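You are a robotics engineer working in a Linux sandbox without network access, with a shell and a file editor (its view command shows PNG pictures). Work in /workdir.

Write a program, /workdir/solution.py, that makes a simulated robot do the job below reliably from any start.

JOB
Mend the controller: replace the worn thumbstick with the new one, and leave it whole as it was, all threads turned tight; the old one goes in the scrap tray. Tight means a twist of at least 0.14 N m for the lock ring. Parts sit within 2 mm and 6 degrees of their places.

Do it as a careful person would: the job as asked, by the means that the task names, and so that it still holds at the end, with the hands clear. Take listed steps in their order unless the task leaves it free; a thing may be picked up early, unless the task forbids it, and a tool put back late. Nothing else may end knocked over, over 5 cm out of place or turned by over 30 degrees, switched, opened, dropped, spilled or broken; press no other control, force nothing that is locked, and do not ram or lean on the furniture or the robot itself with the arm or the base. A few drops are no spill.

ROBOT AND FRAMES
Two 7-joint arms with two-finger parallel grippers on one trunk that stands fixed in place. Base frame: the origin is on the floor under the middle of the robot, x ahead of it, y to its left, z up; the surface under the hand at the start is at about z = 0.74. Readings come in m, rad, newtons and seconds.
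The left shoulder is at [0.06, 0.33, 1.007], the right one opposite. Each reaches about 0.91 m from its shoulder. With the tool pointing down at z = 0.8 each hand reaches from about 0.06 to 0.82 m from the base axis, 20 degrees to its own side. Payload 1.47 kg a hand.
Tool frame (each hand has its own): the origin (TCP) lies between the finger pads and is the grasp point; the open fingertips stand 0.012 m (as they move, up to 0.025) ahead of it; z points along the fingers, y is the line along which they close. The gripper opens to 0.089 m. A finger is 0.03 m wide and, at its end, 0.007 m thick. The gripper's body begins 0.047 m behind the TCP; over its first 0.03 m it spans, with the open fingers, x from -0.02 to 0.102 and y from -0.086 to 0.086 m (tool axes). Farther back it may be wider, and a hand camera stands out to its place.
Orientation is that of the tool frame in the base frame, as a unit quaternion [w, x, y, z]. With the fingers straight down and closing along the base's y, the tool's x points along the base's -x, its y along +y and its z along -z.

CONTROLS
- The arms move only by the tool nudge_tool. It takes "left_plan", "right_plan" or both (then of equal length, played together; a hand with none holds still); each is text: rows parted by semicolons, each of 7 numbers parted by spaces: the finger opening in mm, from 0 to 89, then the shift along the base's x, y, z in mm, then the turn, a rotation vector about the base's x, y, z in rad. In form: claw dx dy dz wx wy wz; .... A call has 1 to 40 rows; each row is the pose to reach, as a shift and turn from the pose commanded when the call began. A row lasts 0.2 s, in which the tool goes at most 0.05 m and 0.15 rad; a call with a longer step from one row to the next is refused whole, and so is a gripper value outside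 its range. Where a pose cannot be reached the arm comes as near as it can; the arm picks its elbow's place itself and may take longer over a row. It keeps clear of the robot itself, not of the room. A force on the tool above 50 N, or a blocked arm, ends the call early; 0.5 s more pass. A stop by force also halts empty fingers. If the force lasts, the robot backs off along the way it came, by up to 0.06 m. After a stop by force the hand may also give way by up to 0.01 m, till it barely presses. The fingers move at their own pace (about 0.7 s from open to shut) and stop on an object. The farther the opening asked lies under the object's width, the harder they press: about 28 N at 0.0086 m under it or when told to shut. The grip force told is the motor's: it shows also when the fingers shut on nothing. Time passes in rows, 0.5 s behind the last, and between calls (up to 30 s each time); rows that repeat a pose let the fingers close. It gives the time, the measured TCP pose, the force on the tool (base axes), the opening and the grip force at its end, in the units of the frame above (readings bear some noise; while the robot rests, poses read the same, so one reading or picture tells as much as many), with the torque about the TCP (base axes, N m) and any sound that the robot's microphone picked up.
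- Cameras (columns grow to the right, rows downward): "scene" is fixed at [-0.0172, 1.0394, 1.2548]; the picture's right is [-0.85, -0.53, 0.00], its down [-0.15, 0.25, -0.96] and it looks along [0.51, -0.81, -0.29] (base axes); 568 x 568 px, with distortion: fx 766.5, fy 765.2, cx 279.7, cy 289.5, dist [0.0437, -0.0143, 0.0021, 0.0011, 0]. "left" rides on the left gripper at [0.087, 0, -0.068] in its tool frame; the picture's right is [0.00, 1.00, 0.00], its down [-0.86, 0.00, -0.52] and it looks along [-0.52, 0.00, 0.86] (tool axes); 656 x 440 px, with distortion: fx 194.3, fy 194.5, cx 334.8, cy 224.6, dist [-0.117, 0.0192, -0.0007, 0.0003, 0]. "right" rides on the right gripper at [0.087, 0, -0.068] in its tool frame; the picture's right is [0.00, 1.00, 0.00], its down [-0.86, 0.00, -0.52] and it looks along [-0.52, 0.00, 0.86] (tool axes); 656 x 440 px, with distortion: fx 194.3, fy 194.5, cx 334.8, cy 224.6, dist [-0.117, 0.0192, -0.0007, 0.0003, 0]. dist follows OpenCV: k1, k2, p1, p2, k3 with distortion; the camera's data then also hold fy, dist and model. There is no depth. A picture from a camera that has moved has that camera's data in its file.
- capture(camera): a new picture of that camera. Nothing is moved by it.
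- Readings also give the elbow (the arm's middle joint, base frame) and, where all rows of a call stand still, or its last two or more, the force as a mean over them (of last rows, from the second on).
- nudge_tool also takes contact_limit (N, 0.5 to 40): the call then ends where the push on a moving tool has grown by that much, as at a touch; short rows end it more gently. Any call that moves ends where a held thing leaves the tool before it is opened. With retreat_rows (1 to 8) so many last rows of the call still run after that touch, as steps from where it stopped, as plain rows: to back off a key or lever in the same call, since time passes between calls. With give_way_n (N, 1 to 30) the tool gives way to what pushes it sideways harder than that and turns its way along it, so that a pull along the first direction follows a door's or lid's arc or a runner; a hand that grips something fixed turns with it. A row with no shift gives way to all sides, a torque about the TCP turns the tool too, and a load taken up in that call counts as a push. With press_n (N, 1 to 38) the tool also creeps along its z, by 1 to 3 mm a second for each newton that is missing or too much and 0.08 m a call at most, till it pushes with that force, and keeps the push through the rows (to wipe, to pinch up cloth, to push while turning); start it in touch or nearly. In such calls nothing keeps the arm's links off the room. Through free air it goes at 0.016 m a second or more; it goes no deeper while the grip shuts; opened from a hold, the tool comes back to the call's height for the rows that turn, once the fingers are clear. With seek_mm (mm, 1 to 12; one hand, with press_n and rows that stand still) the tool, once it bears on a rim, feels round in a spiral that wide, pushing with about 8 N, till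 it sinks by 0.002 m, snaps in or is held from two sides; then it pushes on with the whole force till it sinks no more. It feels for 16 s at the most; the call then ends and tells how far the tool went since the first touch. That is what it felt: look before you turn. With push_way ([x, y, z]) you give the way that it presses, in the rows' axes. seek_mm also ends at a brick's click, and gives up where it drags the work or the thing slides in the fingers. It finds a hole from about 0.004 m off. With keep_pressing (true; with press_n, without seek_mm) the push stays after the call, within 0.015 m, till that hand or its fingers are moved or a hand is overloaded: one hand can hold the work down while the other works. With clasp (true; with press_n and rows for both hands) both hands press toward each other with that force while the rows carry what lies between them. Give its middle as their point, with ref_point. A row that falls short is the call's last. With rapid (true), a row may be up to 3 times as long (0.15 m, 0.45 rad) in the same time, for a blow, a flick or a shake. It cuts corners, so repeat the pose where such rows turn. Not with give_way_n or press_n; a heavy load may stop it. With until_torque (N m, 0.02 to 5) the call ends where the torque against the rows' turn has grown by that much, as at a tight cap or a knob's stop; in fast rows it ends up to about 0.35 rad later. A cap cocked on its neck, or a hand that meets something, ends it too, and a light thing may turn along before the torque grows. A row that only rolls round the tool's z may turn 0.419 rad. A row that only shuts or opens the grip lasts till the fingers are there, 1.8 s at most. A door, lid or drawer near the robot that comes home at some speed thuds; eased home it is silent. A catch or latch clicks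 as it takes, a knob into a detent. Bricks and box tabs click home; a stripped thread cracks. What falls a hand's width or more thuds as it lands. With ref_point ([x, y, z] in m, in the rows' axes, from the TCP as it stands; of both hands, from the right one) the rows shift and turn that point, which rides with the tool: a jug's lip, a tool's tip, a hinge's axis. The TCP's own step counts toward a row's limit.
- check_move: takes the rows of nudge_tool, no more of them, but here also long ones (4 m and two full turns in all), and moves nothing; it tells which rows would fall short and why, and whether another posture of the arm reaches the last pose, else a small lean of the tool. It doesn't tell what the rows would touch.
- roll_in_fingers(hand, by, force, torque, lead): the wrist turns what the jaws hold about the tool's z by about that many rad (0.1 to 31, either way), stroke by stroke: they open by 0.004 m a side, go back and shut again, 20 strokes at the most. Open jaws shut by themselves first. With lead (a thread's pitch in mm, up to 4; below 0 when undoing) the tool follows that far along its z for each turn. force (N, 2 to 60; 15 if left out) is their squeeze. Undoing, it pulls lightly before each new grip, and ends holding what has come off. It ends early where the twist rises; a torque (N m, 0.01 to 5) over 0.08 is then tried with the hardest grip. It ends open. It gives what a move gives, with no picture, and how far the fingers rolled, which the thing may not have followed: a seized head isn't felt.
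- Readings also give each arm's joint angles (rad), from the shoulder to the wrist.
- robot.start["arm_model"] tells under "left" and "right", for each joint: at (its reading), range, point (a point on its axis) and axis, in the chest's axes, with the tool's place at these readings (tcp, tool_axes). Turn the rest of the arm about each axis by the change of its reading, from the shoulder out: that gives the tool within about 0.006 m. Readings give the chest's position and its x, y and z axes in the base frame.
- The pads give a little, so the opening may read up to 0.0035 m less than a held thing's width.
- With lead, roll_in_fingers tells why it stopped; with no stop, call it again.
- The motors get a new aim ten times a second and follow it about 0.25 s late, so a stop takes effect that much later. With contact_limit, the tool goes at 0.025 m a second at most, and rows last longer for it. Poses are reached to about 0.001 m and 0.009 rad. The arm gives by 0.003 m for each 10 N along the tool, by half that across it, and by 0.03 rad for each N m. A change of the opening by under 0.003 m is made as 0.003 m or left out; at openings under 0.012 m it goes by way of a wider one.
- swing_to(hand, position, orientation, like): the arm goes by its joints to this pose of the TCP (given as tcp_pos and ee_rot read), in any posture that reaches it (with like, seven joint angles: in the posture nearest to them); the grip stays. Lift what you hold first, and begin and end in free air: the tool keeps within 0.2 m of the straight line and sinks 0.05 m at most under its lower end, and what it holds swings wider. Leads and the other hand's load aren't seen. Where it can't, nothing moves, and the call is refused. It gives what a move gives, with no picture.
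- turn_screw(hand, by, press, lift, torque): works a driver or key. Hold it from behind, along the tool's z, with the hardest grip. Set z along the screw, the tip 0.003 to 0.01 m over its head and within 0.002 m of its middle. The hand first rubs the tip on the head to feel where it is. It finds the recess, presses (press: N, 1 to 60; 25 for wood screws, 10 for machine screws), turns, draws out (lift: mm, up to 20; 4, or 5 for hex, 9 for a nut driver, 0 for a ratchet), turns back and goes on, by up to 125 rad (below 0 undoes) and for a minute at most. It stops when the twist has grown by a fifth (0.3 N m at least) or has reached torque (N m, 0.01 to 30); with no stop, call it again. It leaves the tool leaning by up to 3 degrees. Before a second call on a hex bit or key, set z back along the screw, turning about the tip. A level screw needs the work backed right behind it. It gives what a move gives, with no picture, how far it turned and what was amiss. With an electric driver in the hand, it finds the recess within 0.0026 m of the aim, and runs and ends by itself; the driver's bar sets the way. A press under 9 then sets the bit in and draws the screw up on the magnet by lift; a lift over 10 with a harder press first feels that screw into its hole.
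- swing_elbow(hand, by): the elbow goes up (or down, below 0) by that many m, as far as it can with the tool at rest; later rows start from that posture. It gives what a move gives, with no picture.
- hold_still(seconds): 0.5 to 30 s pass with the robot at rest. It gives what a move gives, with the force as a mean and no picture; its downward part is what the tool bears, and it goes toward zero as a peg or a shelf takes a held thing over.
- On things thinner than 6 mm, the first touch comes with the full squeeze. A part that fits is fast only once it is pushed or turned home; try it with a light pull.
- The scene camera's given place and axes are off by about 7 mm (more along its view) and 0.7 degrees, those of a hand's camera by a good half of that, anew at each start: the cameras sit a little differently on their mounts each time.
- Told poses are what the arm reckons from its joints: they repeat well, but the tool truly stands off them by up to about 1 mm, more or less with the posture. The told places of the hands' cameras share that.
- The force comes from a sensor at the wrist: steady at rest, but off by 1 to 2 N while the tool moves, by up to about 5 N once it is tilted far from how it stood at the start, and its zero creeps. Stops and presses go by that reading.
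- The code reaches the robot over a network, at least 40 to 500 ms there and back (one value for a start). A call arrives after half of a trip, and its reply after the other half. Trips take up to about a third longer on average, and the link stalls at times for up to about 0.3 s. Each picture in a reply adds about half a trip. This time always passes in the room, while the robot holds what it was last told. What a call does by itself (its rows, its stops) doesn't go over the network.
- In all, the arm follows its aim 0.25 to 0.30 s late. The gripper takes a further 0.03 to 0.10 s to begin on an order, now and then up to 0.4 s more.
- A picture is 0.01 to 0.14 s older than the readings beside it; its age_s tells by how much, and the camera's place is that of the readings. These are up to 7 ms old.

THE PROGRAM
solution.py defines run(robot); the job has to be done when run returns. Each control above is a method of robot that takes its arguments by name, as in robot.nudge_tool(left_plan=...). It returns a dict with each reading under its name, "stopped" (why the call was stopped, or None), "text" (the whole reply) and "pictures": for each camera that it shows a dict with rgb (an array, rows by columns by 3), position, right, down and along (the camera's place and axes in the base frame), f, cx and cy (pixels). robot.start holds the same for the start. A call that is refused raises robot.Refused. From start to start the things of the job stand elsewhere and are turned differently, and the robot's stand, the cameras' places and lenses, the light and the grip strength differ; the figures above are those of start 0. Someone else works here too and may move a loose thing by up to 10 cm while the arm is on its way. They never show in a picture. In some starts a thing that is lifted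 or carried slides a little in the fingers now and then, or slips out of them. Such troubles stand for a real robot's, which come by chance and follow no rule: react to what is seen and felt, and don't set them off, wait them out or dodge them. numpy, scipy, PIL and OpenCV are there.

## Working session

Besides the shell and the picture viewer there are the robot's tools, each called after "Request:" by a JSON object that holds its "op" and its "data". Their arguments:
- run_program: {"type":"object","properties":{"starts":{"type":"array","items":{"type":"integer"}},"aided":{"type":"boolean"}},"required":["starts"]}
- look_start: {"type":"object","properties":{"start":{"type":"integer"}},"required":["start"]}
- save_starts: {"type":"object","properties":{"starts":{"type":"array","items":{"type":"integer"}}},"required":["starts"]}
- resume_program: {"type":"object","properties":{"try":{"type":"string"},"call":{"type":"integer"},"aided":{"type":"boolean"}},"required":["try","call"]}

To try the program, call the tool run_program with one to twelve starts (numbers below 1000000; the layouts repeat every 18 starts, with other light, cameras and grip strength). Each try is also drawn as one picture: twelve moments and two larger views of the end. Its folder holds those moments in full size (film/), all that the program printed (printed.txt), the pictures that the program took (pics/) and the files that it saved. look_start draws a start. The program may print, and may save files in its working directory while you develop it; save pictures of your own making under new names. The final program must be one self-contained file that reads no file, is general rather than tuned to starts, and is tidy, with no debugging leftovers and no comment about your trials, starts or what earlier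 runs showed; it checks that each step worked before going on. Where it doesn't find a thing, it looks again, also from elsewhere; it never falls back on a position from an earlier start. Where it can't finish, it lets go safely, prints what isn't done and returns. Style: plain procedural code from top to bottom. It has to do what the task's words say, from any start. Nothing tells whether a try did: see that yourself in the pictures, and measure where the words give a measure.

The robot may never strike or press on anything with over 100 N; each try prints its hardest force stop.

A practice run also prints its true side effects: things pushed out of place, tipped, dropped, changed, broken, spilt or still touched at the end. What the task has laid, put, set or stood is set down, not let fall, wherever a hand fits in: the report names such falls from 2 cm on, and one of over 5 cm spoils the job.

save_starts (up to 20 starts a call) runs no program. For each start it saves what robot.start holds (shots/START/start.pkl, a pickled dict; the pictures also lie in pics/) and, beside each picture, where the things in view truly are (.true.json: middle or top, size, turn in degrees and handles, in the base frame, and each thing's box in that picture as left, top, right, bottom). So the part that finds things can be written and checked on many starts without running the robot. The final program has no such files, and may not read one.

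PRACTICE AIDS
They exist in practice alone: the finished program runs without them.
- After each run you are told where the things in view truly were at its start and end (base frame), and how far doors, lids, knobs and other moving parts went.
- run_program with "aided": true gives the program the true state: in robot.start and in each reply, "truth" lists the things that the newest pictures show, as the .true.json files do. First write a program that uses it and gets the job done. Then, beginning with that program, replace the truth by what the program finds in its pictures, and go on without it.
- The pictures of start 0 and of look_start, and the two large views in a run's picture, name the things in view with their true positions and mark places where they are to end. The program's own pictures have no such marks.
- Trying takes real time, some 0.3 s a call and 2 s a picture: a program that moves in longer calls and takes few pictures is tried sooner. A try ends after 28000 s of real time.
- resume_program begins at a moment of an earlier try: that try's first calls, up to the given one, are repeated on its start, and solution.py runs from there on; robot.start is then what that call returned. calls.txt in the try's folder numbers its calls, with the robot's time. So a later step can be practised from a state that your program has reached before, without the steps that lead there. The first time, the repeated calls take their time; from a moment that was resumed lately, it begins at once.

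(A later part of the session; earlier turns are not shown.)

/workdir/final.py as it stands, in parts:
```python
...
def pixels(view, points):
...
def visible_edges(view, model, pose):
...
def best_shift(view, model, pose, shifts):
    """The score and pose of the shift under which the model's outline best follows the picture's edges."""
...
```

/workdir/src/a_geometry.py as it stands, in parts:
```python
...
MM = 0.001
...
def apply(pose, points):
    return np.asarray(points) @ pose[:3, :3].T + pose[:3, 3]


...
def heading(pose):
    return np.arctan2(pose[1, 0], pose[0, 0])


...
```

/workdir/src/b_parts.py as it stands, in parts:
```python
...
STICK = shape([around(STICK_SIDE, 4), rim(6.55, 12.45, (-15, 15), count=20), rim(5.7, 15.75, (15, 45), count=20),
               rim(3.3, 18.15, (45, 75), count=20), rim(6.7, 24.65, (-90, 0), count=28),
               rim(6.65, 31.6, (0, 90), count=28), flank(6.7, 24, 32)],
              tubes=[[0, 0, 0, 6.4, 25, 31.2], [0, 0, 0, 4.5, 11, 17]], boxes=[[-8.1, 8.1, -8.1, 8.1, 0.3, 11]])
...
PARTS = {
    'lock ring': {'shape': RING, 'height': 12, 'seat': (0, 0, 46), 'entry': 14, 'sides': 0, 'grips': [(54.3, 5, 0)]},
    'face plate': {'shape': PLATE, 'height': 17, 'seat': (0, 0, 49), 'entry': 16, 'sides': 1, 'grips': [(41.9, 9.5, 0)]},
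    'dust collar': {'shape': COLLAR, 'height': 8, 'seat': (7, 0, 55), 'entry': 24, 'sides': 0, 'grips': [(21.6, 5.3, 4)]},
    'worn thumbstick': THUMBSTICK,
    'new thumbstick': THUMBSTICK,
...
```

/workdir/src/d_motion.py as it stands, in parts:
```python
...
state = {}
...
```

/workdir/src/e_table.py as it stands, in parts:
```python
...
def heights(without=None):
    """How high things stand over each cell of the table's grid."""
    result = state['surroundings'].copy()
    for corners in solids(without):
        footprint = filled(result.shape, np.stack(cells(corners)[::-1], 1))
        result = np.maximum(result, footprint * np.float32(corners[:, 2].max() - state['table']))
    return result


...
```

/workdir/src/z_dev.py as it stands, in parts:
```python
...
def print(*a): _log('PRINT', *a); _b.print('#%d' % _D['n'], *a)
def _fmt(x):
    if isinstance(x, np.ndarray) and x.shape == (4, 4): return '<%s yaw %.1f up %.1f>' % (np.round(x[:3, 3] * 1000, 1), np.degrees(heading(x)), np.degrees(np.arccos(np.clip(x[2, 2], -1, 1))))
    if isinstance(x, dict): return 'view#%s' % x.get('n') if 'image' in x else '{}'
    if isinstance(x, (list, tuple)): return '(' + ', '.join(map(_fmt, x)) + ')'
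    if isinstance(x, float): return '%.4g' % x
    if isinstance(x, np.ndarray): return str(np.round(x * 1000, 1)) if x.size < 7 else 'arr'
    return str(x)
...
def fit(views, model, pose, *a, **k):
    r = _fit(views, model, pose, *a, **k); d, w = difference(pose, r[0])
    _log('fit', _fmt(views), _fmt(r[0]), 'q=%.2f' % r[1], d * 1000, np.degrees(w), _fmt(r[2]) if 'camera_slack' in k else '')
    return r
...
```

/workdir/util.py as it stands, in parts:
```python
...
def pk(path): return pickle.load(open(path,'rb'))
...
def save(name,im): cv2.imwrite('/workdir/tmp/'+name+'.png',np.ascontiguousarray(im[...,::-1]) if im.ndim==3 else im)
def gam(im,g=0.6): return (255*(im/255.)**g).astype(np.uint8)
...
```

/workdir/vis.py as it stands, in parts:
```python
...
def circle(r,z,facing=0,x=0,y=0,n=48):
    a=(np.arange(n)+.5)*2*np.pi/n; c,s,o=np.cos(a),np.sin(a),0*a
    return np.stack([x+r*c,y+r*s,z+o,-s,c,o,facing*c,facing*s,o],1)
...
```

```bash
cd /workdir; grep -v "^ *#" runs/011_start2/log.txt | grep -v "q=0.[0-3]" | cut -c1-170 | sed -n '/> put_in (dust collar)/,$p'; cat dev2.py; cat util.py
```

```text
> put_in (dust collar)
  > pick_up (dust collar)
    > locate (dust collar)
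      > spot_part (view#215, dust collar)
        fit (view#215) <[423.   90.2 740.4] yaw 0.0 up 0.0> q=0.83 [0.5  0.21 0.  ] [0. 0. 0.] 
      < spot_part <[423.   90.2 740.4] yaw 0.0 up 0.0> 0.3s T [0.423, 0.09, 0.744] -90.0 0 
    < locate view#215 2.7s T [0.423, 0.09, 0.744] -90.0 0 
    > plan_grasp (dust collar)
    < plan_grasp (<[427.   90.2 766.9] yaw 0.1 up 180.0>, (21.6, 5.3, 4), True) 0.0s T [0.423, 0.09, 0.744] -90.0 0 
    > still_there (view#223, dust collar)
      fit (view#223) <[422.8  90.  740.4] yaw 0.0 up 0.0> q=0.83 [-0.21 -0.2   0.  ] [0. 0. 0.] 
    < still_there True 0.0s T [0.423, 0.09, 0.744] -90.0 0 
    fit (view#215, view#223) <[422.9  90.1 740.4] yaw 0.0 up 0.0> q=0.81 [-0.12 -0.12  0.  ] [0. 0. 0.] 
    > still_there (view#229, dust collar)
      fit (view#229) <[423.   89.8 740.4] yaw 0.0 up 0.0> q=0.80 [ 0.14 -0.24  0.  ] [0. 0. 0.] 
    < still_there True 0.0s T [0.423, 0.09, 0.744] -90.0 0 
    > shut_on (dust collar, <[422.9  90.1 740.4] yaw 0.0 up 0.0>, 0.0216)
    < shut_on True 1.0s T [0.423, 0.091, 0.744] -90.0 0 <[-4.6  0.  26.7] yaw 0.0 up 179.5>
  < pick_up True 21.0s T [0.422, 0.091, 0.832] -90.0 0 
  > insert ()
    > check_hold (view#233)
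      fit (view#233) <[-4.4 -0.3 26.7] yaw 0.0 up 179.1> q=0.78 [ 0.26 -0.33  0.04] [-0.01 -0.57  0.  ] 
      fit (view#233) <[-5.6 -0.3 27.8] yaw 0.1 up 176.8> q=0.83 [ 0.06 -0.33 -0.37] [-0.82  3.07 -0.  ] 
    < check_hold True 0.1s T [0.633, 0.091, 0.833] -90.0 0 <[-4.4 -0.3 26.7] yaw 0.0 up 179.1>
    released dust collar [0.632, 0.09, 0.799] -89.0 0
    > sits_at (dust collar, <[632.1  90.8 795.4] yaw 0.1 up 0.0>)
      fit (view#247) <[632.2  90.7 794.8] yaw 0.1 up 0.1> q=0.49 [ 0.04 -0.08 -0.64] [ 0.02  0.1  -0.  ] 
    < sits_at True 2.7s T [0.632, 0.09, 0.799] -89.0 0 
  < insert True 21.5s  
< put_in None 42.4s T [0.632, 0.09, 0.799] -89.0 0 
> put_in (face plate)
  > pick_up (face plate)
    > locate (face plate)
      > spot_part (view#249, face plate)
        fit (view#249) <[531.9 227.6 740.4] yaw 0.3 up 0.0> q=0.74 [0.7  0.22 0.  ] [0.   0.   0.27] 
        fit (view#249) <[531.9 227.6 740.4] yaw 76.5 up 0.0> q=0.49 [-0.52  0.24  0.  ] [0.   0.   1.45] 
      < spot_part <[531.9 227.6 740.4] yaw 0.3 up 0.0> 0.9s T [0.532, 0.227, 0.749] -90.0 0 
    < locate view#249 3.5s T [0.532, 0.227, 0.749] -90.0 0 
    > plan_grasp (face plate)
    < plan_grasp (<[531.9 227.6 769.9] yaw 0.3 up 180.0>, (41.9, 9.5, 0), True) 0.0s T [0.532, 0.227, 0.749] -90.0 0 
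    > still_there (view#257, face plate)
      fit (view#257) <[532.3 227.5 740.4] yaw -0.0 up 0.0> q=0.68 [ 0.37 -0.11  0.  ] [ 0.    0.   -0.29] 
    < still_there True 0.0s T [0.532, 0.227, 0.749] -90.0 0 
    fit (view#249, view#257) <[532.1 227.6 740.4] yaw 0.1 up 0.0> q=0.69 [ 0.16 -0.05  0.  ] [ 0.   0.  -0.2] 
    > still_there (view#259, face plate)
      fit (view#259) <[531.7 227.5 740.4] yaw -0.6 up 0.0> q=0.60 [-0.35 -0.05  0.  ] [ 0.    0.   -0.72] 
    < still_there True 0.0s T [0.532, 0.227, 0.749] -90.0 0 
    > shut_on (face plate, <[532.1 227.6 740.4] yaw 0.1 up 0.0>, 0.0419)
    < shut_on True 1.2s T [0.531, 0.228, 0.749] -90.0 0 <[ 0.4  0.  30.2] yaw 0.0 up 179.6>
  < pick_up True 19.4s T [0.531, 0.228, 0.833] -90.0 0 
  > insert ()
    > check_hold (view#263)
      fit (view#263) <[-0.5  0.3 30. ] yaw -0.2 up 179.6> q=0.62 [-0.94  0.34 -0.22] [ 0.05  0.03 -0.21] 
      fit (view#263) <[-6.3  0.1 34.3] yaw 1.1 up 176.4> q=0.57 [ 1.7   0.12 -1.38] [1.53 2.12 1.22] 
    < check_hold True 0.1s T [0.624, 0.091, 0.834] -90.0 0 <[-0.5  0.3 30. ] yaw -0.2 up 179.6>
    released face plate [0.625, 0.091, 0.798] -90.0 0
    > sits_at (face plate, <[625.1  90.8 789.4] yaw 0.1 up 0.0>)
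      fit (view#277) <[625.2  90.9 789.4] yaw -0.1 up 0.6> q=0.54 [0.05 0.17 0.04] [-0.51  0.4  -0.18] 
    < sits_at True 3.2s T [0.625, 0.091, 0.798] -90.0 0 
  < insert True 22.8s  
< put_in None 42.2s T [0.625, 0.091, 0.798] -90.0 0 
> put_in (lock ring)
  > pick_up (lock ring)
    > locate (lock ring)
      > spot_part (view#279, lock ring)
        fit (view#279) <[640.6 230.2 740.4] yaw 0.0 up 0.0> q=0.53 [0.24 0.15 0.  ] [0. 0. 0.] 
      < spot_part <[640.6 230.2 740.4] yaw 0.0 up 0.0> 0.3s T [0.641, 0.23, 0.746] -90.0 0 
    < locate view#279 2.6s T [0.641, 0.23, 0.746] -90.0 0 
    > plan_grasp (lock ring)
    < plan_grasp (<[640.6 230.2 763.3] yaw 0.1 up 180.0>, (54.3, 5, 0), True) 0.0s T [0.641, 0.23, 0.746] -90.0 0 
    > still_there (view#287, lock ring)
      fit (view#287) <[640.3 230.1 740.4] yaw 0.0 up 0.0> q=0.74 [-0.37 -0.11  0.  ] [0. 0. 0.] 
    < still_there True 0.0s T [0.641, 0.23, 0.746] -90.0 0 
    fit (view#279, view#287) <[640.4 230.2 740.4] yaw 0.0 up 0.0> q=0.62 [-0.29 -0.08  0.  ] [0. 0. 0.] 
    > still_there (view#293, lock ring)
      fit (view#293) <[640.6 230.2 740.4] yaw 0.0 up 0.0> q=0.65 [0.24 0.06 0.  ] [0. 0. 0.] 
    < still_there True 0.0s T [0.641, 0.23, 0.746] -90.0 0 
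    > shut_on (lock ring, <[640.4 230.2 740.4] yaw 0.0 up 0.0>, 0.0543)
    < shut_on True 1.1s T [0.641, 0.23, 0.746] -90.0 0 <[-0.2  0.  23.2] yaw 0.0 up 179.8>
  < pick_up True 21.8s T [0.641, 0.23, 0.838] -90.0 0 
  > insert ()
    > check_hold (view#297)
      fit (view#297) <[-0.6  0.7 23.1] yaw 0.0 up 179.8> q=0.51 [-0.45  0.73 -0.14] [-0.02  0.07  0.  ] 
      fit (view#297) <[-4.5  0.2 26.2] yaw 0.1 up 178.0> q=0.48 [ 0.69  0.22 -1.51] [-1.14  3.95  0.  ] 
    < check_hold True 0.1s T [0.625, 0.09, 0.836] -90.0 0 <[-0.6  0.7 23.1] yaw 0.0 up 179.8>
    released lock ring [0.625, 0.09, 0.792] -90.0 0
    > sits_at (lock ring, <[625.1  90.8 786.4] yaw 0.1 up 0.0>)
      fit (view#309) <[625.1  90.8 787.2] yaw 0.1 up 0.4> q=0.42 [-0.04  0.06  0.79] [0.18 0.33 0.  ] 
    < sits_at True 3.5s T [0.625, 0.09, 0.792] -90.0 0 
  < insert True 22.4s  
< put_in None 44.2s T [0.625, 0.09, 0.792] -90.0 0 
> tighten_ring ()
  > reach_into_controller (lock ring, <[625.1  90.8 786.4] yaw 0.1 up 0.0>)
  < reach_into_controller True 11.3s T [0.625, 0.09, 0.792] -90.0 0 
  > ring_twist ()
  < ring_twist 0.23 4.2s  
  > sits_at (lock ring, <[625.1  90.8 782.4] yaw 0.1 up 0.0>)
    fit (view#329) <[625.   90.8 782.6] yaw 0.1 up 0.4> q=0.46 [-0.11  0.01  0.16] [ 0.04 -0.41  0.  ] 
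  < sits_at True 5.7s T [0.625, 0.09, 0.788] -87.0 0 
  PRINT The lock ring is tight: it withstood 0.23 N m.
< tighten_ring None 72.8s  
PRINT The controller is mended.
END new thumbstick [0.632, 0.09, 0.801] 90.0 0
END face plate [0.625, 0.091, 0.798] -90.0 0
END lock ring [0.625, 0.09, 0.788] -87.0 0
END worn thumbstick [0.595, -0.097, 0.76] -129.0 0
END scrap tray [0.601, -0.104, 0.753] -43.0 0
END leaflet [0.869, -0.048, 0.873] -99.0 0
END dust collar [0.632, 0.09, 0.799] -89.0 0
import glob,json,os,pickle,time,util
from util import pk,save,gam
exec(open('/workdir/src/a_geometry.py').read()); exec(open('/workdir/src/c_vision.py').read())
np.set_printoptions(precision=2,suppress=True,linewidth=170)
G0=dict(ringR=27.3,ringRb=27.6,ringZb=0.6,ringZt=11,ringr=21.95,ringZi=11.3,ringrl=24,ringZl=.5,ringF=27.5,
 plR=20.9,plZ=16.55,flR=23.8,flZ=0.2,hR=7.9,hX=7.2,bR=3.7,bX=-10.4,bY=8.05,hZ=16.6,
 coR=10.8,coRb=10.7,coZb=0,coZt=7,cor=7.3,corb=7.6,coZi=6.8,coZib=0.3,coF=10.9,
 sA=8.4,sZ=11.4,tA=5,tZ0=1.2,tZ1=8.8,capR=6.7,capZ=31.6,capZb=24.5,capRb=6.7,capF=7,doR=7,doZ=13,doR2=5.5,doZ2=15,
 cX1=39.9,cX0=-114.85,cY=39.9,cZ=6.4,tbX1=-27.75,tbX0=-52.15,tbY=62.1,tbZ=2.75,ringAt=42,plateAt=49)
def shapes(G):
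    g=type('g',(),G)
    ring=shape([rim(g.ringRb,g.ringZb,(-90,0),count=48),rim(g.ringR,g.ringZt,(0,90),count=48),rim(g.ringr,g.ringZi,count=48),rim(g.ringrl,g.ringZl,(180,270))],[[0,0,22.3,26.5,8.5,10],[0,0,24.3,26.5,1,9]])
    plate=shape([rim(g.plR,g.plZ,(0,90),count=48),rim(g.flR,g.flZ,(-90,0),count=48),rim(g.hR,g.hZ,at=(g.hX,0),count=24),mirrored(rim(g.bR,g.hZ,at=(g.bX,g.bY),count=16))],[[0,0,0,20.6,1,16.2],[0,0,0,23,.6,2]])
    collar=shape([rim(g.coRb,g.coZb,(-90,0)),rim(g.coR,g.coZt,(0,90)),rim(g.cor,g.coZi,(90,180),count=24),rim(g.corb,g.coZib,(180,270),count=24),flank(g.coF,1,7)],[[0,0,8,10.3,.8,6.3]])
    a=g.sA; n1,n2=(1,0,-.35),(-1,0,-.35)
    side=np.vstack([line((a,-a,g.sZ),(a,a,g.sZ),8),line((a,a,0),(a,a,g.sZ),4,(1,0,0),(0,1,0)),line((a,-g.tA,g.tZ0),(a,g.tA,g.tZ0),5,n1,n2),line((a,-g.tA,g.tZ1),(a,g.tA,g.tZ1),5,n1,n2),mirrored(line((a,g.tA,g.tZ0),(a,g.tA,g.tZ1),3,n1,n2))])
    stick=shape([around(side,4),rim(g.capR,g.capZ,(0,90),count=28),rim(g.capRb,g.capZb,(-90,0),count=28),flank(g.capF,24,32),*[rim(g.doR*np.cos(np.radians(l)),g.doZ+g.doR*np.sin(np.radians(l)),(l-15,l+15),count=20) for l in (0,30,60)]],[[0,0,0,6.4,25,31.2],[0,0,0,4.5,11,17]],[[-8.1,8.1,-8.1,8.1,0.3,11]])
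    half=np.vstack([wall((g.cX1,0),(g.cX1,g.cY),g.cZ,8),wall((g.cX1,g.cY),(-24,g.cY),g.cZ,12),wall((-56,g.cY),(g.cX0,g.cY),g.cZ,12),wall((g.cX0,g.cY),(g.cX0,18),g.cZ,4),
        wall((g.tbX1,43),(g.tbX1,g.tbY),g.tbZ,4),wall((g.tbX0,g.tbY),(g.tbX0,43),g.tbZ,4),wall((g.tbX1,g.tbY),(g.tbX0,g.tbY),g.tbZ,5)])
    cradle=shape([mirrored(half)],[[0,0,0,26,25,45],[0,0,0,16,6,25]],[[-114.5,39.5,-39.5,39.5,.3,6],[-118,-20,-19,19,10,42],[-96,-62,-30,30,6,36]])
    r2=dict(ring,edges=ring['edges'][:96])
    whole=joined((cradle,(0,0,0)),(r2,(0,0,g.ringAt*MM)),(plate,(0,0,g.plateAt*MM)))
    whole['tubes']=np.vstack([whole['tubes'],np.array([7,0,0,7.5,66,77.5])*MM])
    return dict(ring=ring,plate=plate,collar=collar,stick=stick,cradle=cradle,whole=whole)
NAMES=dict(ring='lock ring',plate='face plate',collar='dust collar',stick='new thumbstick')
def LV(D,n,fix=np.eye(4)):
    d=pk(D+'/'+n+'.pkl'); r=d['r']; q=r['left_ee_rot']; t=frame(r['left_tcp_pos'],Rotation.from_quat([*q[1:],q[0]]).as_rotvec())
    v=make_view(d['pic'],t,r['left_finger_gap'],fix); v['truth']={t['name']:t for t in d['truth'] or [] if 'centre' in t}; v['name']=D+'/'+n; return v
def draw(v,shp,pose,half=20,n=400,dots=True):
    uv=pixels(v,apply(pose,visible_edges(v,shp,pose)[:,:3])); al=pixels(v,apply(pose,shp['edges'][:,:3]))
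    c=np.round((al.max(0)+al.min(0))/2).astype(int); half=max(half,int((al.max(0)-al.min(0)).max()/2)+6); k=n/(2*half)
    M=np.array([[k,0,-(c[0]-half)*k],[0,k,-(c[1]-half)*k]],float)
    im=gam(cv2.warpAffine(v['lens']['rgb'],M,(n,n),flags=cv2.INTER_CUBIC),0.7).copy()
    if dots:
      for p in uv@M[:,:2].T+M[:,2]: cv2.circle(im,(int(p[0]*16),int(p[1]*16)),16,(255,0,255),-1,cv2.LINE_AA,4)
    return im
def sheet(name,ims,n=4):
    ims=list(ims)+[ims[0]*0]*(-len(ims)%n); save(name,np.vstack([np.hstack(ims[i:i+n]) for i in range(0,len(ims),n)]))
def matches(views,model,pose,reach=1.2):
    out=[]
    for v in views:
        E=np.hstack([model['edges']]); e=visible_edges(v,model,pose)
        idx=np.array([np.flatnonzero((E==r).all(1))[0] for r in e],int)
        uv,n=outline(v,e,pose); off,w=nearest_edges(v,uv,n,reach); out.append((v,idx,uv+off[:,None]*n,n,w))
    return out
RUNS=['runs/007_start1']+sorted(glob.glob('runs/010_start*'))
import pickle, json, numpy as np, cv2
def load(s):
    return pickle.load(open(f'/workdir/shots/{s}/start.pkl','rb'))
def truth(s):
    out={}
    for c in ('scene','left','right'):
        for t in json.load(open(f'/workdir/shots/{s}/pics/000_{c}.true.json'))['things']:
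            out.setdefault(t['name']+('_top' if 'top' in t else ''),t)
    return out
def pk(path): return pickle.load(open(path,'rb'))
def proj(pic,P):
    P=np.atleast_2d(P)-pic['position']
    x=P@pic['right']; y=P@pic['down']; z=P@pic['along']
    x=x/z; y=y/z; k1,k2,p1,p2,k3=pic['dist']; r2=x*x+y*y
    k=1+k1*r2+k2*r2*r2+k3*r2**3
    xd=x*k+2*p1*x*y+p2*(r2+2*x*x); yd=y*k+p1*(r2+2*y*y)+2*p2*x*y
    return np.stack([pic['f']*xd+pic['cx'],pic['fy']*yd+pic['cy']],-1)
def view(pic,target,half,n=600,up=(0,0,1)):
    "virtual pinhole view towards target"
    a=np.array(target)-pic['position']; a/=np.linalg.norm(a)
    r=np.cross(a,up); r/=np.linalg.norm(r); d=np.cross(a,r)
    u=np.linspace(-half,half,n); U,V=np.meshgrid(u,u)
    P=np.array(target)+U[...,None]*r+V[...,None]*d
    uv=proj(pic,P.reshape(-1,3)).reshape(n,n,2).astype(np.float32)
    return cv2.remap(pic['rgb'],uv[...,0],uv[...,1],cv2.INTER_CUBIC)
def save(name,im): cv2.imwrite('/workdir/tmp/'+name+'.png',np.ascontiguousarray(im[...,::-1]) if im.ndim==3 else im)
def gam(im,g=0.6): return (255*(im/255.)**g).astype(np.uint8)
def ortho(pic,x0,x1,y0,y1,z,res):
    "top view: x up, y left"
    xs=np.arange(x1,x0,-res); ys=np.arange(y1,y0,-res)
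    Y,X=np.meshgrid(ys,xs)
    P=np.stack([X,Y,np.full_like(X,z)],-1)
    uv=proj(pic,P.reshape(-1,3)).reshape(*X.shape,2).astype(np.float32)
    return cv2.remap(pic['rgb'],uv[...,0],uv[...,1],cv2.INTER_CUBIC)
```

View /workdir/runs/011_start2/film.png

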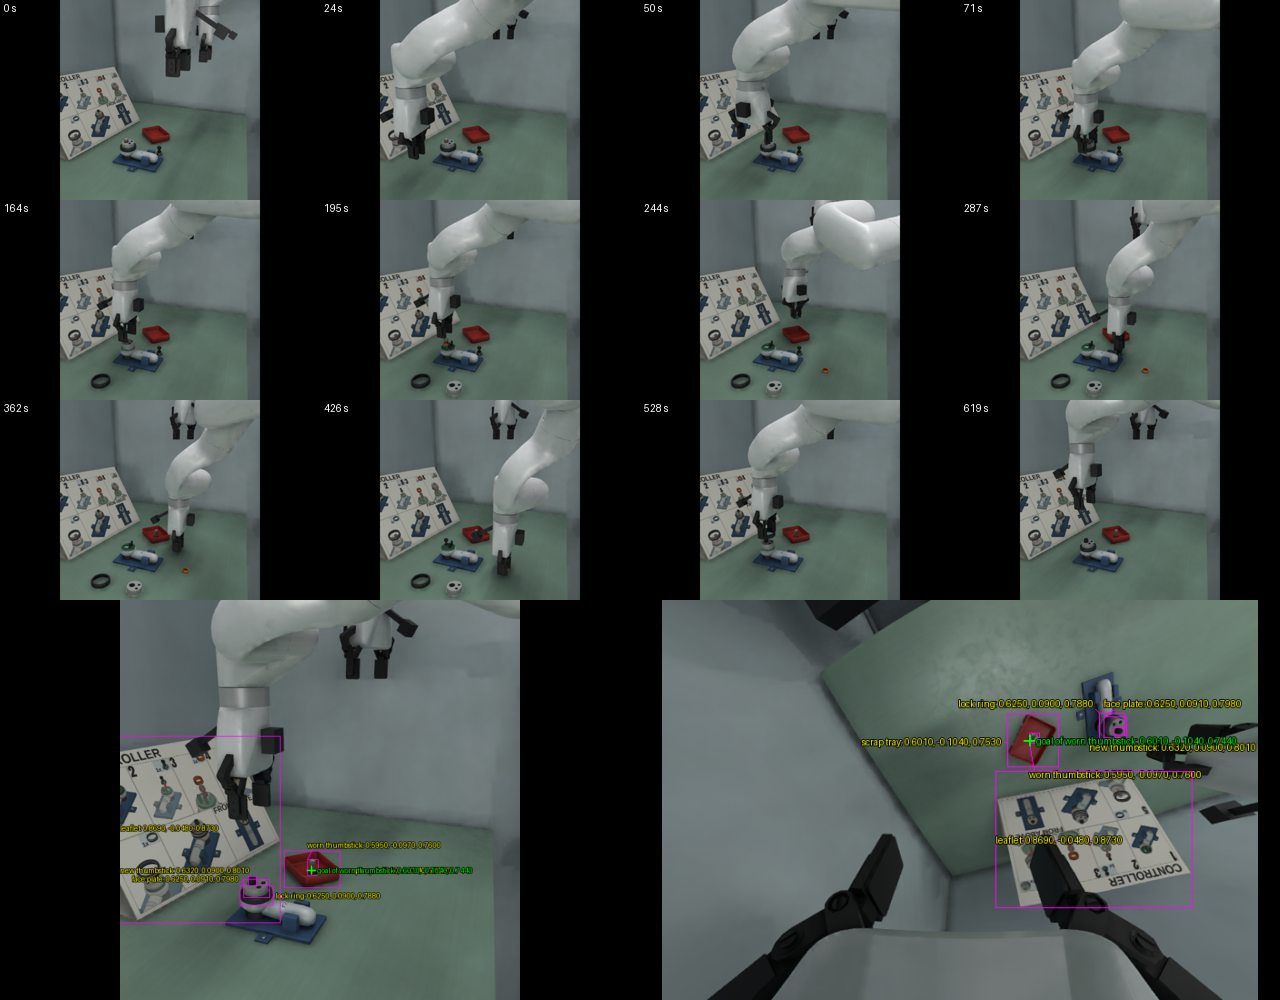

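```bash
cd /workdir; cat > off.py <<'EOF'
"offline access to the dev runs"
import glob,json,os,pickle,time,util,sys
from util import pk,save,gam
for _f in sorted(glob.glob('/workdir/src/[a-f]_*.py')): exec(open(_f).read())
np.set_printoptions(precision=2,suppress=True,linewidth=170)
_C={}
def RV(run,n,load_state=True):
    if not os.path.isdir(run): run=glob.glob('/workdir/runs/'+run+'*')[0]
    if run not in _C: _C[run]=pk(run+'/views.pkl')
    d=_C[run]; v=next(v for v in d['views'] if v['n']==n)
    rgb=cv2.imread('%s/pics/%03d_left.png'%(run,n))[...,::-1].copy()
    out={'lens':dict(v['lens'],rgb=rgb),'camera':v['camera'],'tool':v['tool'],'gap':v['gap'],'image':cv2.GaussianBlur(rgb.astype(np.float32),(0,0),0.7),'truth':v['truth'],'n':n,'state':v['state'],'run':run}
    if load_state: state.clear(); state.update(pickle.loads(pickle.dumps(v['state']))); state['surroundings']=d['surroundings']
    return out
def NS(run):
    if not os.path.isdir(run): run=glob.glob('/workdir/runs/'+run+'*')[0]
    if run not in _C: _C[run]=pk(run+'/views.pkl')
    return [(v['n'],v['state'],v['truth']) for v in _C[run]['views']]
def draw(v,shp,pose,half=20,n=400,dots=True,text=''):
    uv=pixels(v,apply(pose,visible_edges(v,shp,pose)[:,:3])); al=pixels(v,apply(pose,shp['edges'][:,:3]))
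    c=np.round((al.max(0)+al.min(0))/2).astype(int); half=max(half,int((al.max(0)-al.min(0)).max()/2)+6); k=n/(2*half)
    M=np.array([[k,0,-(c[0]-half)*k],[0,k,-(c[1]-half)*k]],float)
    im=gam(cv2.warpAffine(v['lens']['rgb'],M,(n,n),flags=cv2.INTER_CUBIC),0.7).copy()
    if dots:
      for p in uv@M[:,:2].T+M[:,2]: cv2.circle(im,(int(p[0]*16),int(p[1]*16)),16,(255,0,255),-1,cv2.LINE_AA,4)
    cv2.putText(im,text or '#%d'%v['n'],(4,14),0,0.45,(255,255,0),1,cv2.LINE_AA)
    return im
def sheet(name,ims,n=4):
    ims=list(ims); ims=ims+[ims[0]*0]*(-len(ims)%n); save(name,np.vstack([np.hstack(ims[i:i+n]) for i in range(0,len(ims),n)]))
def fm(x): return '<%s yaw %.1f up %.1f>' % (np.round(x[:3, 3] * 1000, 1), np.degrees(heading(x)), np.degrees(np.arccos(np.clip(x[2, 2], -1, 1))))
EOF
cat > t12.py <<'EOF'
from off import *
ims=[]
for n in (166,170,198,112):
    v=RV('011',n); p=v['tool']@state['in_hand'] if state['held'] else state['places']['new thumbstick']
    print(n,fm(p),v['truth'][state['held'] or 'new thumbstick']['centre'],v['gap'])
    ims+= [draw(v,STICK,p,dots=False),draw(v,STICK,p)]
sheet('a',ims)
EOF
python t12.py
```

```text
[ WARN:0@0.326] global loadsave.cpp:275 findDecoder imread_('/workdir/runs/011_start2/pics/166_left.png'): can't open/read file: check file path/integrity
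Traceback (most recent call last):
  File "/workdir/t12.py", line 4, in <module>
    v=RV('011',n); p=v['tool']@state['in_hand'] if state['held'] else state['places']['new thumbstick']
  File "/workdir/off.py", line 11, in RV
    rgb=cv2.imread('%s/pics/%03d_left.png'%(run,n))[...,::-1].copy()
        ~~~~~~~~~~~~~~~~~~~~~~~~~~~~~~~~~~~~~~~~~~~^^^^^^^^^^
TypeError: 'NoneType' object is not subscriptable
```

View /workdir/tmp/a.png

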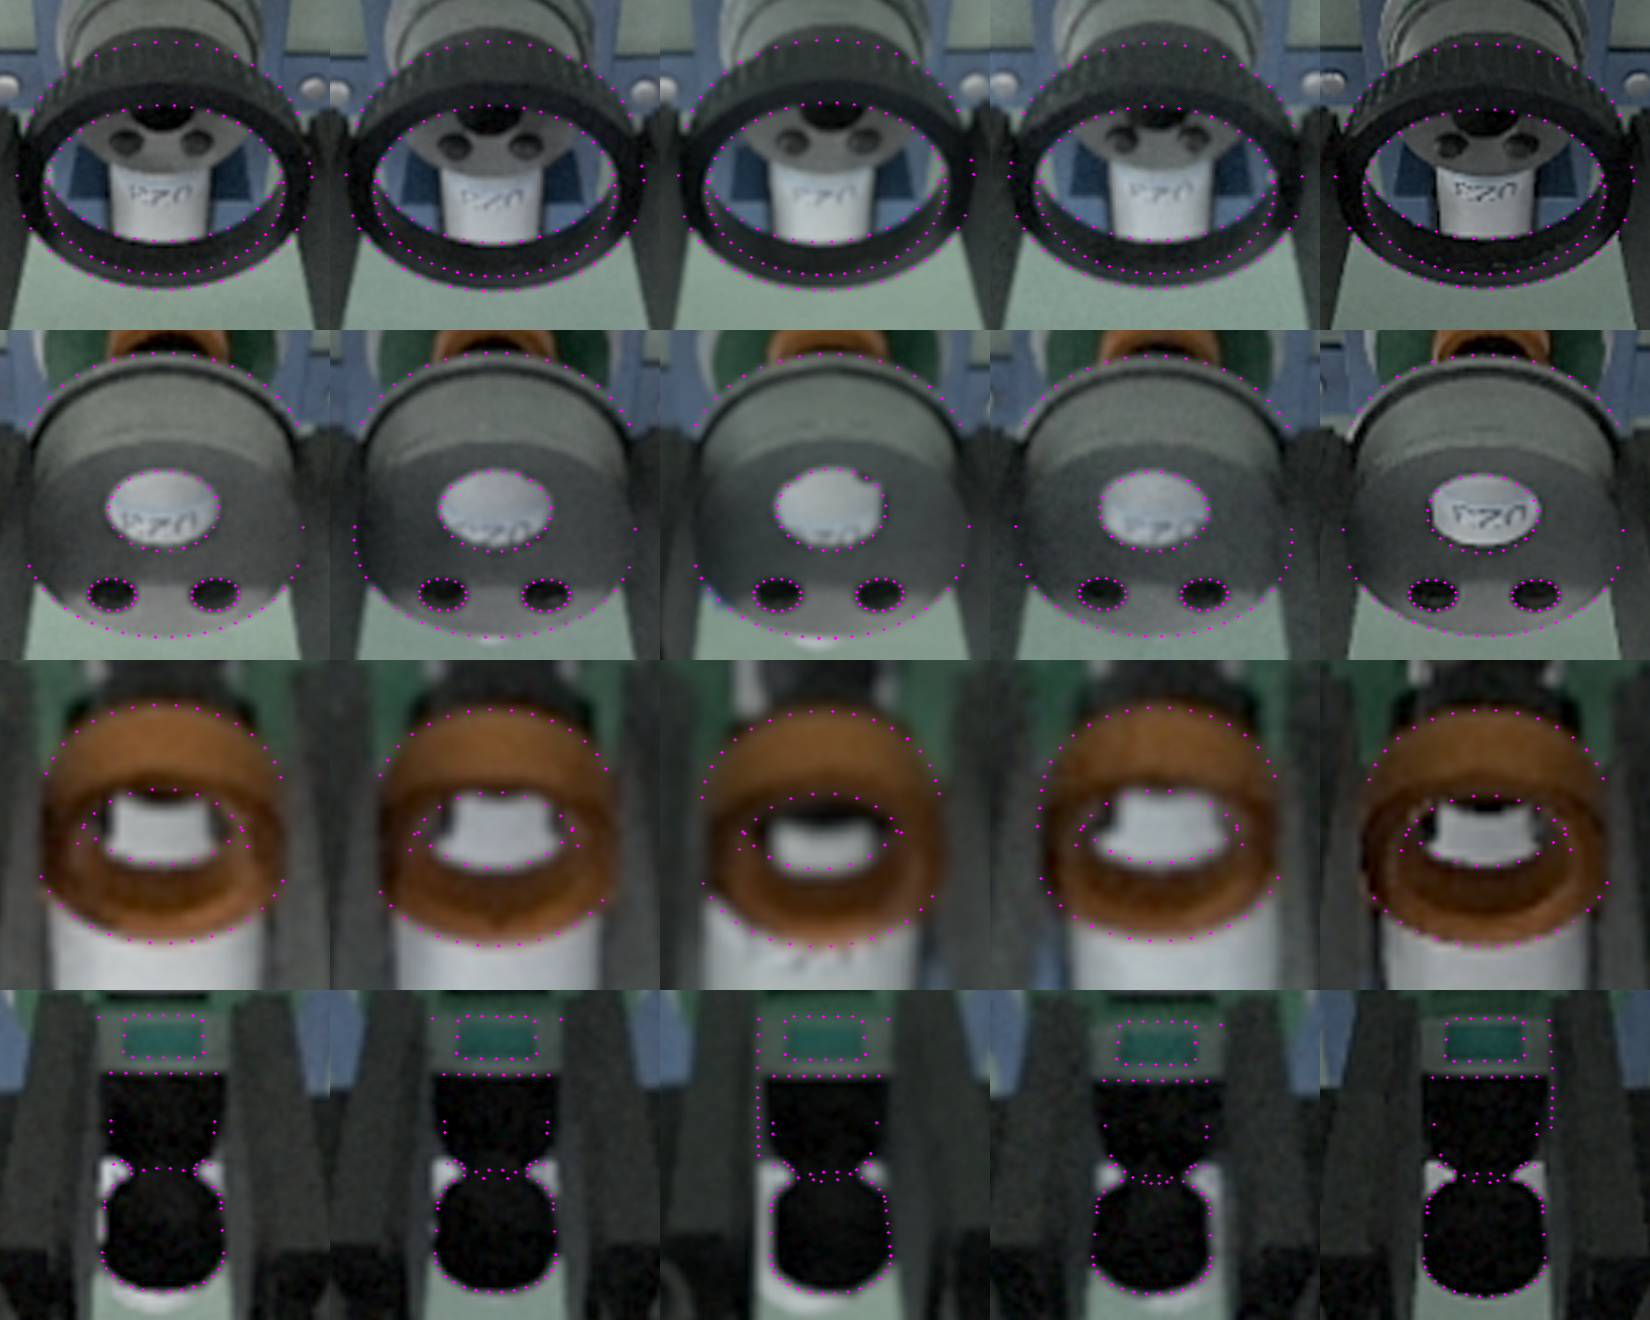

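```bash
cd /workdir; ls runs/011_start2/pics | head -20; ls runs/011_start2/pics | wc -l; python -c "
from off import *
print([n for n,_,_ in NS('011')])"; head -12 runs/011_start2/calls.txt | cut -c1-150
```

```text
000_left.json
000_left.png
000_right.json
000_right.png
000_scene.json
000_scene.png
005_left.json
005_left.png
007_left.json
007_left.png
009_left.json
009_left.png
012_left.json
012_left.png
023_left.json
023_left.png
025_left.json
025_left.png
028_left.json
028_left.png
104
[4, 6, 8, 10, 18, 20, 22, 24, 26, 29, 32, 51, 71, 93, 112, 120, 122, 124, 126, 128, 136, 142, 146, 153, 160, 166, 170, 173, 181, 188, 194, 198, 213, 215, 223, 229, 233, 247, 249, 257, 259, 263, 277, 279, 287, 293, 297, 309, 329]
1 1.8 s swing_to
2 4.6 s nudge_tool
3 7.9 s nudge_tool
4 8.1 s capture
5 10.4 s nudge_tool
6 10.6 s capture
7 12.6 s nudge_tool
8 12.8 s capture
9 18.6 s nudge_tool
10 18.8 s capture
11 20.9 s nudge_tool
12 23.7 s nudge_tool
```

```bash
cd /workdir; python - <<'EOF'
s=open('off.py').read()
s=s.replace("""    rgb=cv2.imread('%s/pics/%03d_left.png'%(run,n))[...,::-1].copy()""","""    fs=sorted(glob.glob(run+'/pics/*_left.png'),key=lambda f:int(os.path.basename(f).split('_')[0]))[-len(d['views']):]
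    rgb=cv2.imread(fs[[x['n'] for x in d['views']].index(n)])[...,::-1].copy()""")
open('off.py','w').write(s)
EOF
python t12.py
```

```text
166 <[477.4 -29.5 740.4] yaw 60.2 up 0.0> [0.477, -0.03, 0.756] 0.0288
170 <[632.3  90.3 824.7] yaw -0.1 up 0.2> [0.633, 0.092, 0.841] 0.0168
198 <[632.1  90.3 824.9] yaw -0.2 up 0.1> [0.632, 0.091, 0.841] 0.0168
112 <[594.4 -96.5 827.2] yaw -38.2 up 0.4> [0.594, -0.096, 0.844] 0.0168
```

View /workdir/tmp/a.png

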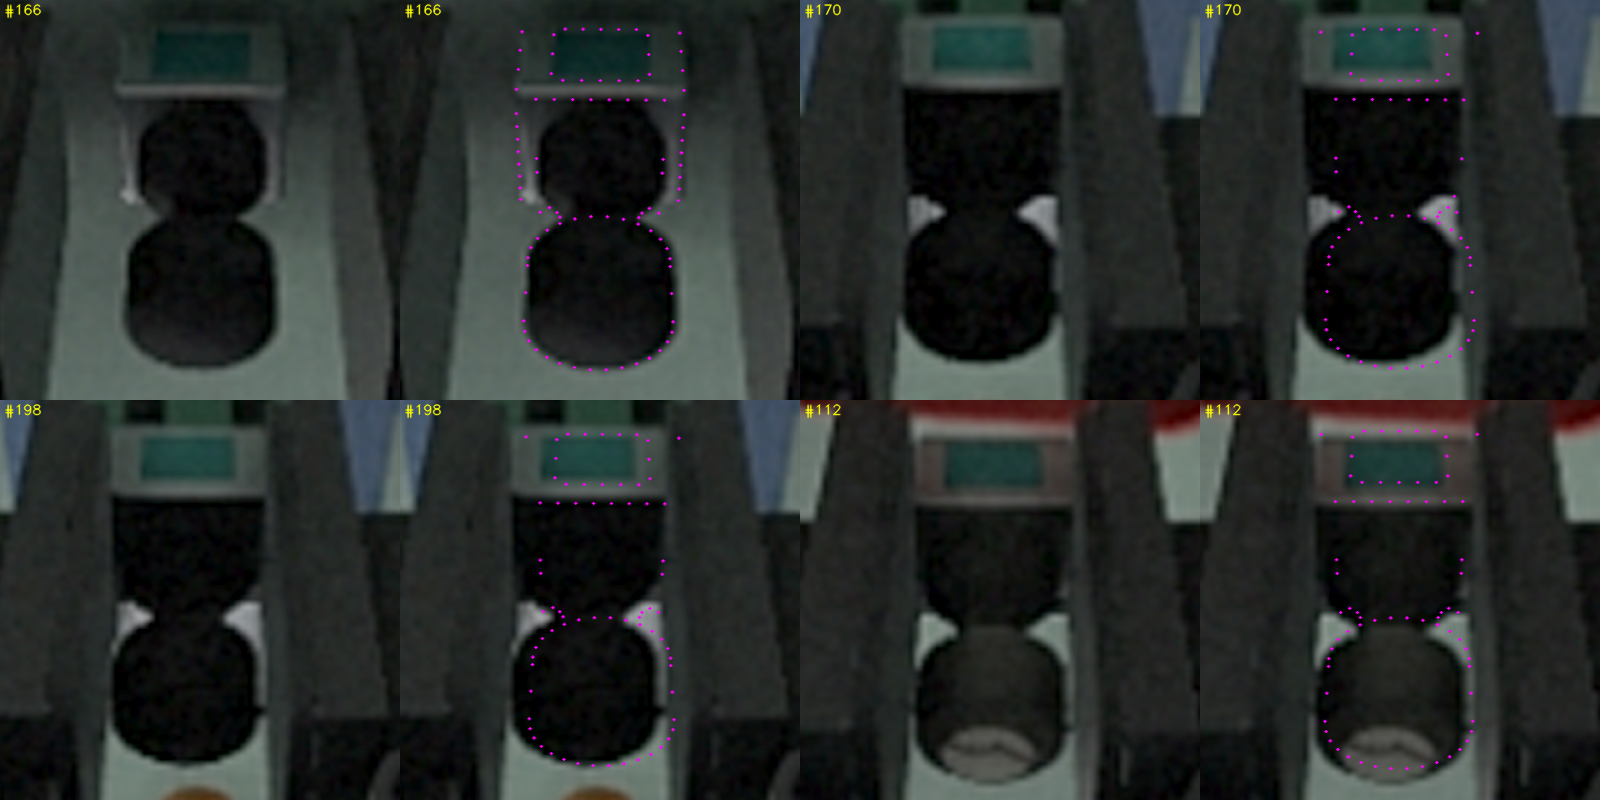

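```bash
cd /workdir; grep -E "^ *#(16[6-9]|17[0-3]|19[4-9]|20[0-9]|21[0-2]) " runs/011_start2/log.txt | cut -c1-220; cat > t13.py <<'EOF'
from off import *
for n,st,T in NS('011'):
    if st['held']:
        v=RV('011',n); part=PARTS[st['held']]; picked=state['in_hand']
        w=dict(v,camera=np.linalg.inv(v['tool'])@v['camera'],tool=np.eye(4),gap=v['gap']+4*MM)
        _,p=best_shift(w,part['shape'],picked,np.outer(np.arange(-3,3.1,.25),[0,MM,0]))
        p,q,_=fit([w],part['shape'],p,(0.5*MM,2*MM,2*MM,0.005,0.02,0.03*bool(part['sides'])))
        print(n,st['held'],fm(picked),fm(p),'%.2f'%q,apply(np.linalg.inv(v['tool']),T[st['held']]['centre'])*1000, v['lens'].get('age_s'))
EOF
python t13.py
```

```text
      #167 t=324.2 nudge <[480.1 -31.3 771. ] yaw -29.4 up 179.7> F [0.3, 0.3, 0.2] Tz 0.01 gap 0.0168 28.3 q7 0.311  [("left joints allow a turn about the tool's z of", [3.84, -3.491])] 
    #168 t=327.6 nudge <[479.8 -31.  856.8] yaw -29.4 up 179.7> F [0.2, 0.2, -0.1] Tz 0.0 gap 0.0168 28.2 q7 0.278  [("left joints allow a turn about the tool's z of", [3.84, -2.967])] 
    #169 t=329.3 nudge <[635.5  90.4 855.3] yaw 0.2 up 179.6> F [0.8, -0.4, -0.1] Tz 0.0 gap 0.0168 28.2 q7 0.428  [("left joints allow a turn about the tool's z of", [3.84, -2.967])] 
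    #171 t=331.8 nudge <[473.6 -30.8 855.8] yaw 0.5 up 170.2> F [0.1, 0.2, -0.2] Tz 0.0 gap 0.0168 27.6 q7 0.927  [("left joints allow a turn about the tool's z of", [4.538, -2.269])] 
    #172 t=332.8 nudge <[474.2 -30.8 851.6] yaw -0.1 up 170.1> F [0.2, 0.2, -0.1] Tz 0.01 gap 0.0168 28.2 q7 0.92  [("left joints allow a turn about the tool's z of", [4.538, -2.269])] {'contact_limit': 6}
      #195 t=367.1 nudge <[481.4 -29.5 770.8] yaw -0.3 up 179.7> F [0.3, 0.3, 0.2] Tz 0.0 gap 0.0168 27.8 q7 0.773  [("left joints allow a turn about the tool's z of", [4.363, -2.967])] 
    #196 t=370.4 nudge <[481.  -30.2 856.4] yaw -0.3 up 179.7> F [0.2, 0.4, -0.1] Tz 0.01 gap 0.0168 27.2 q7 0.752  [("left joints allow a turn about the tool's z of", [4.363, -2.443])] 
    #197 t=372.1 nudge <[636.3  90.4 855.3] yaw 0.1 up 179.8> F [0.5, 0.2, 0.1] Tz 0.01 gap 0.0168 27.5 q7 0.424  [("left joints allow a turn about the tool's z of", [3.84, -2.967])] 
    #199 t=373.5 nudge <[634.5  91.4 856.3] yaw -1.8 up 179.8> F [-0.1, 0.4, -0.1] Tz 0.0 gap 0.0168 28.3 q7 0.394  [("left joints allow a turn about the tool's z of", [3.84, -2.967])] {'contact_limit': 8}
    #200 t=374.5 nudge <[633.6  90.8 855. ] yaw -2.3 up 179.5> F [0.3, 0.4, -0.2] Tz 0.0 gap 0.0168 28.2 q7 0.393  [("left joints allow a turn about the tool's z of", [3.84, -2.967])] {'contact_limit': 8}
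    #201 t=375.4 nudge <[634.1  89.9 855. ] yaw -2.3 up 179.6> F [0.3, 0.2, -0.2] Tz 0.01 gap 0.0168 27.9 q7 0.384  [("left joints allow a turn about the tool's z of", [3.84, -2.967])] {'contact_limit': 8}
    #202 t=376.3 nudge <[633.6  91.2 856. ] yaw -1.8 up 179.9> F [0.3, 0.2, -0.2] Tz 0.01 gap 0.0168 27.8 q7 0.396  [("left joints allow a turn about the tool's z of", [3.84, -2.967])] {'contact_limit': 8}
    #203 t=380.7 nudge <[634.8  90.4 821.4] yaw -2.3 up 179.9> F [0.4, 0.5, 0.0] Tz 0.01 gap 0.0168 28.1 q7 0.391  [("left joints allow a turn about the tool's z of", [3.84, -3.142])] {'contact_limit': 4}
    #204 t=381.6 nudge <[633.5  91.  821.2] yaw -2.3 up 179.9> F [0.2, 0.3, 0.0] Tz 0.01 gap 0.0168 27.8 q7 0.391  [("left joints allow a turn about the tool's z of", [3.84, -3.142])] {'contact_limit': 8}
    #205 t=382.6 nudge <[634.3  89.8 822.5] yaw -1.8 up 179.6> F [0.4, 0.2, 0.0] Tz 0.0 gap 0.0168 27.7 q7 0.394  [("left joints allow a turn about the tool's z of", [3.84, -3.142])] {'contact_limit': 8}
    #206 t=383.5 nudge <[633.5  91.4 822.1] yaw -2.3 up 179.9> F [0.3, 0.2, -0.2] Tz 0.01 gap 0.0168 28.1 q7 0.389  [("left joints allow a turn about the tool's z of", [3.84, -3.142])] {'contact_limit': 8}
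    #207 t=384.4 nudge <[634.2  90.3 821.3] yaw -2.3 up 179.9> F [0.4, 0.2, -0.1] Tz 0.01 gap 0.0168 28.3 q7 0.391  [("left joints allow a turn about the tool's z of", [3.84, -3.142])] {'contact_limit': 8}
    #208 t=386.4 nudge <[635.8  90.3 816.3] yaw -2.2 up 179.4> F [3.3, 0.0, -0.8] Tz 0.04 gap 0.0168 27.3 q7 0.394 stopped in row 5 touch c [("left joints allow a turn about the tool's z of", [3.84, -3.142])] {'contact_l
    #209 t=404.0 nudge <[636.3  90.9 814.7] yaw -0.6 up 178.8> F [-0.7, 0.2, 9.7] Tz 0.19 gap 0.0168 27.5 q7 0.407  [("left joints allow a turn about the tool's z of", [3.84, -2.967])] {'press_n': 8, 'seek_mm': 3}
    #210 t=405.6 nudge <[636.2  90.9 814.5] yaw -0.6 up 178.7> F [0.3, 0.3, 0.0] Tz 0.01 gap 0.0288 0.1 q7 0.407  [("left joints allow a turn about the tool's z of", [3.84, -2.967])] 
      #211 t=407.5 nudge <[634.   93.  848.6] yaw -0.6 up 178.4> F [0.2, 0.4, -0.3] Tz 0.01 gap 0.0288 0.0 q7 0.403  [("left joints allow a turn about the tool's z of", [3.84, -2.967])] 
      #212 t=409.3 nudge <[629.8  90.5 856.1] yaw -0.1 up 179.9> F [0.2, 0.2, -0.1] Tz 0.01 gap 0.0288 0.1 q7 0.426  [("left joints allow a turn about the tool's z of", [3.84, -2.967])] 
51 lock ring <[-0.   0.  23.8] yaw 0.0 up 180.0> <[-0.1 -0.4 24.9] yaw 0.0 up 179.9> 0.80 [ 0.08 -0.22 20.  ] 0.021
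71 face plate <[-0.6  0.  30.8] yaw 0.1 up 179.7> <[-0.6 -0.2 30.8] yaw 0.1 up 179.0> 0.55 [ 0.5  0.7 21.6] 0.027
93 dust collar <[-3.8  0.  26.7] yaw 0.0 up 179.7> <[-3.9  0.  26.2] yaw 0.0 up 179.9> 0.79 [-3.82  0.65 23.14] 0.032
112 worn thumbstick <[-3.9  0.  30.7] yaw -0.2 up 179.8> <[-3.8 -0.6 29.5] yaw -0.2 up 179.9> 0.58 [-4.54 -0.18 13.9 ] 0.045
146 new thumbstick <[ 0.   0.  48.5] yaw 29.2 up 179.6> <[-0.   0.5 48.2] yaw 29.1 up 179.8> 0.66 [-0.77  0.79 32.09] 0.037
170 new thumbstick <[-3.3  0.  30.6] yaw 0.4 up 179.7> <[-3.1 -1.9 31. ] yaw 0.4 up 179.5> 0.59 [-2.58 -1.67 14.28] 0.016
173 new thumbstick <[-0.8 -0.1 26.2] yaw -1.8 up 169.8> <[-0.9  0.9 26.7] yaw -2.1 up 170.0> 0.48 [-2.87  0.23 15.33] 0.046
198 new thumbstick <[-4.3  0.  30.4] yaw 0.3 up 179.7> <[-4.1 -1.5 30.5] yaw 0.2 up 179.7> 0.57 [-4.33 -0.64 14.29] 0.024
233 dust collar <[-4.6  0.  26.7] yaw 0.0 up 179.5> <[-4.6 -0.6 26.9] yaw 0.0 up 179.0> 0.83 [-4.48  0.29 22.66] 0.019
263 face plate <[ 0.4  0.  30.2] yaw 0.0 up 179.6> <[ 0.1  0.7 29.5] yaw 0.4 up 179.3> 0.61 [-1.11  0.64 22.2 ] 0.035
297 lock ring <[-0.2  0.  23.2] yaw 0.0 up 179.8> <[-0.3  1.3 22.8] yaw 0.0 up 179.8> 0.75 [-0.64  1.5  18.2 ] 0.047
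```

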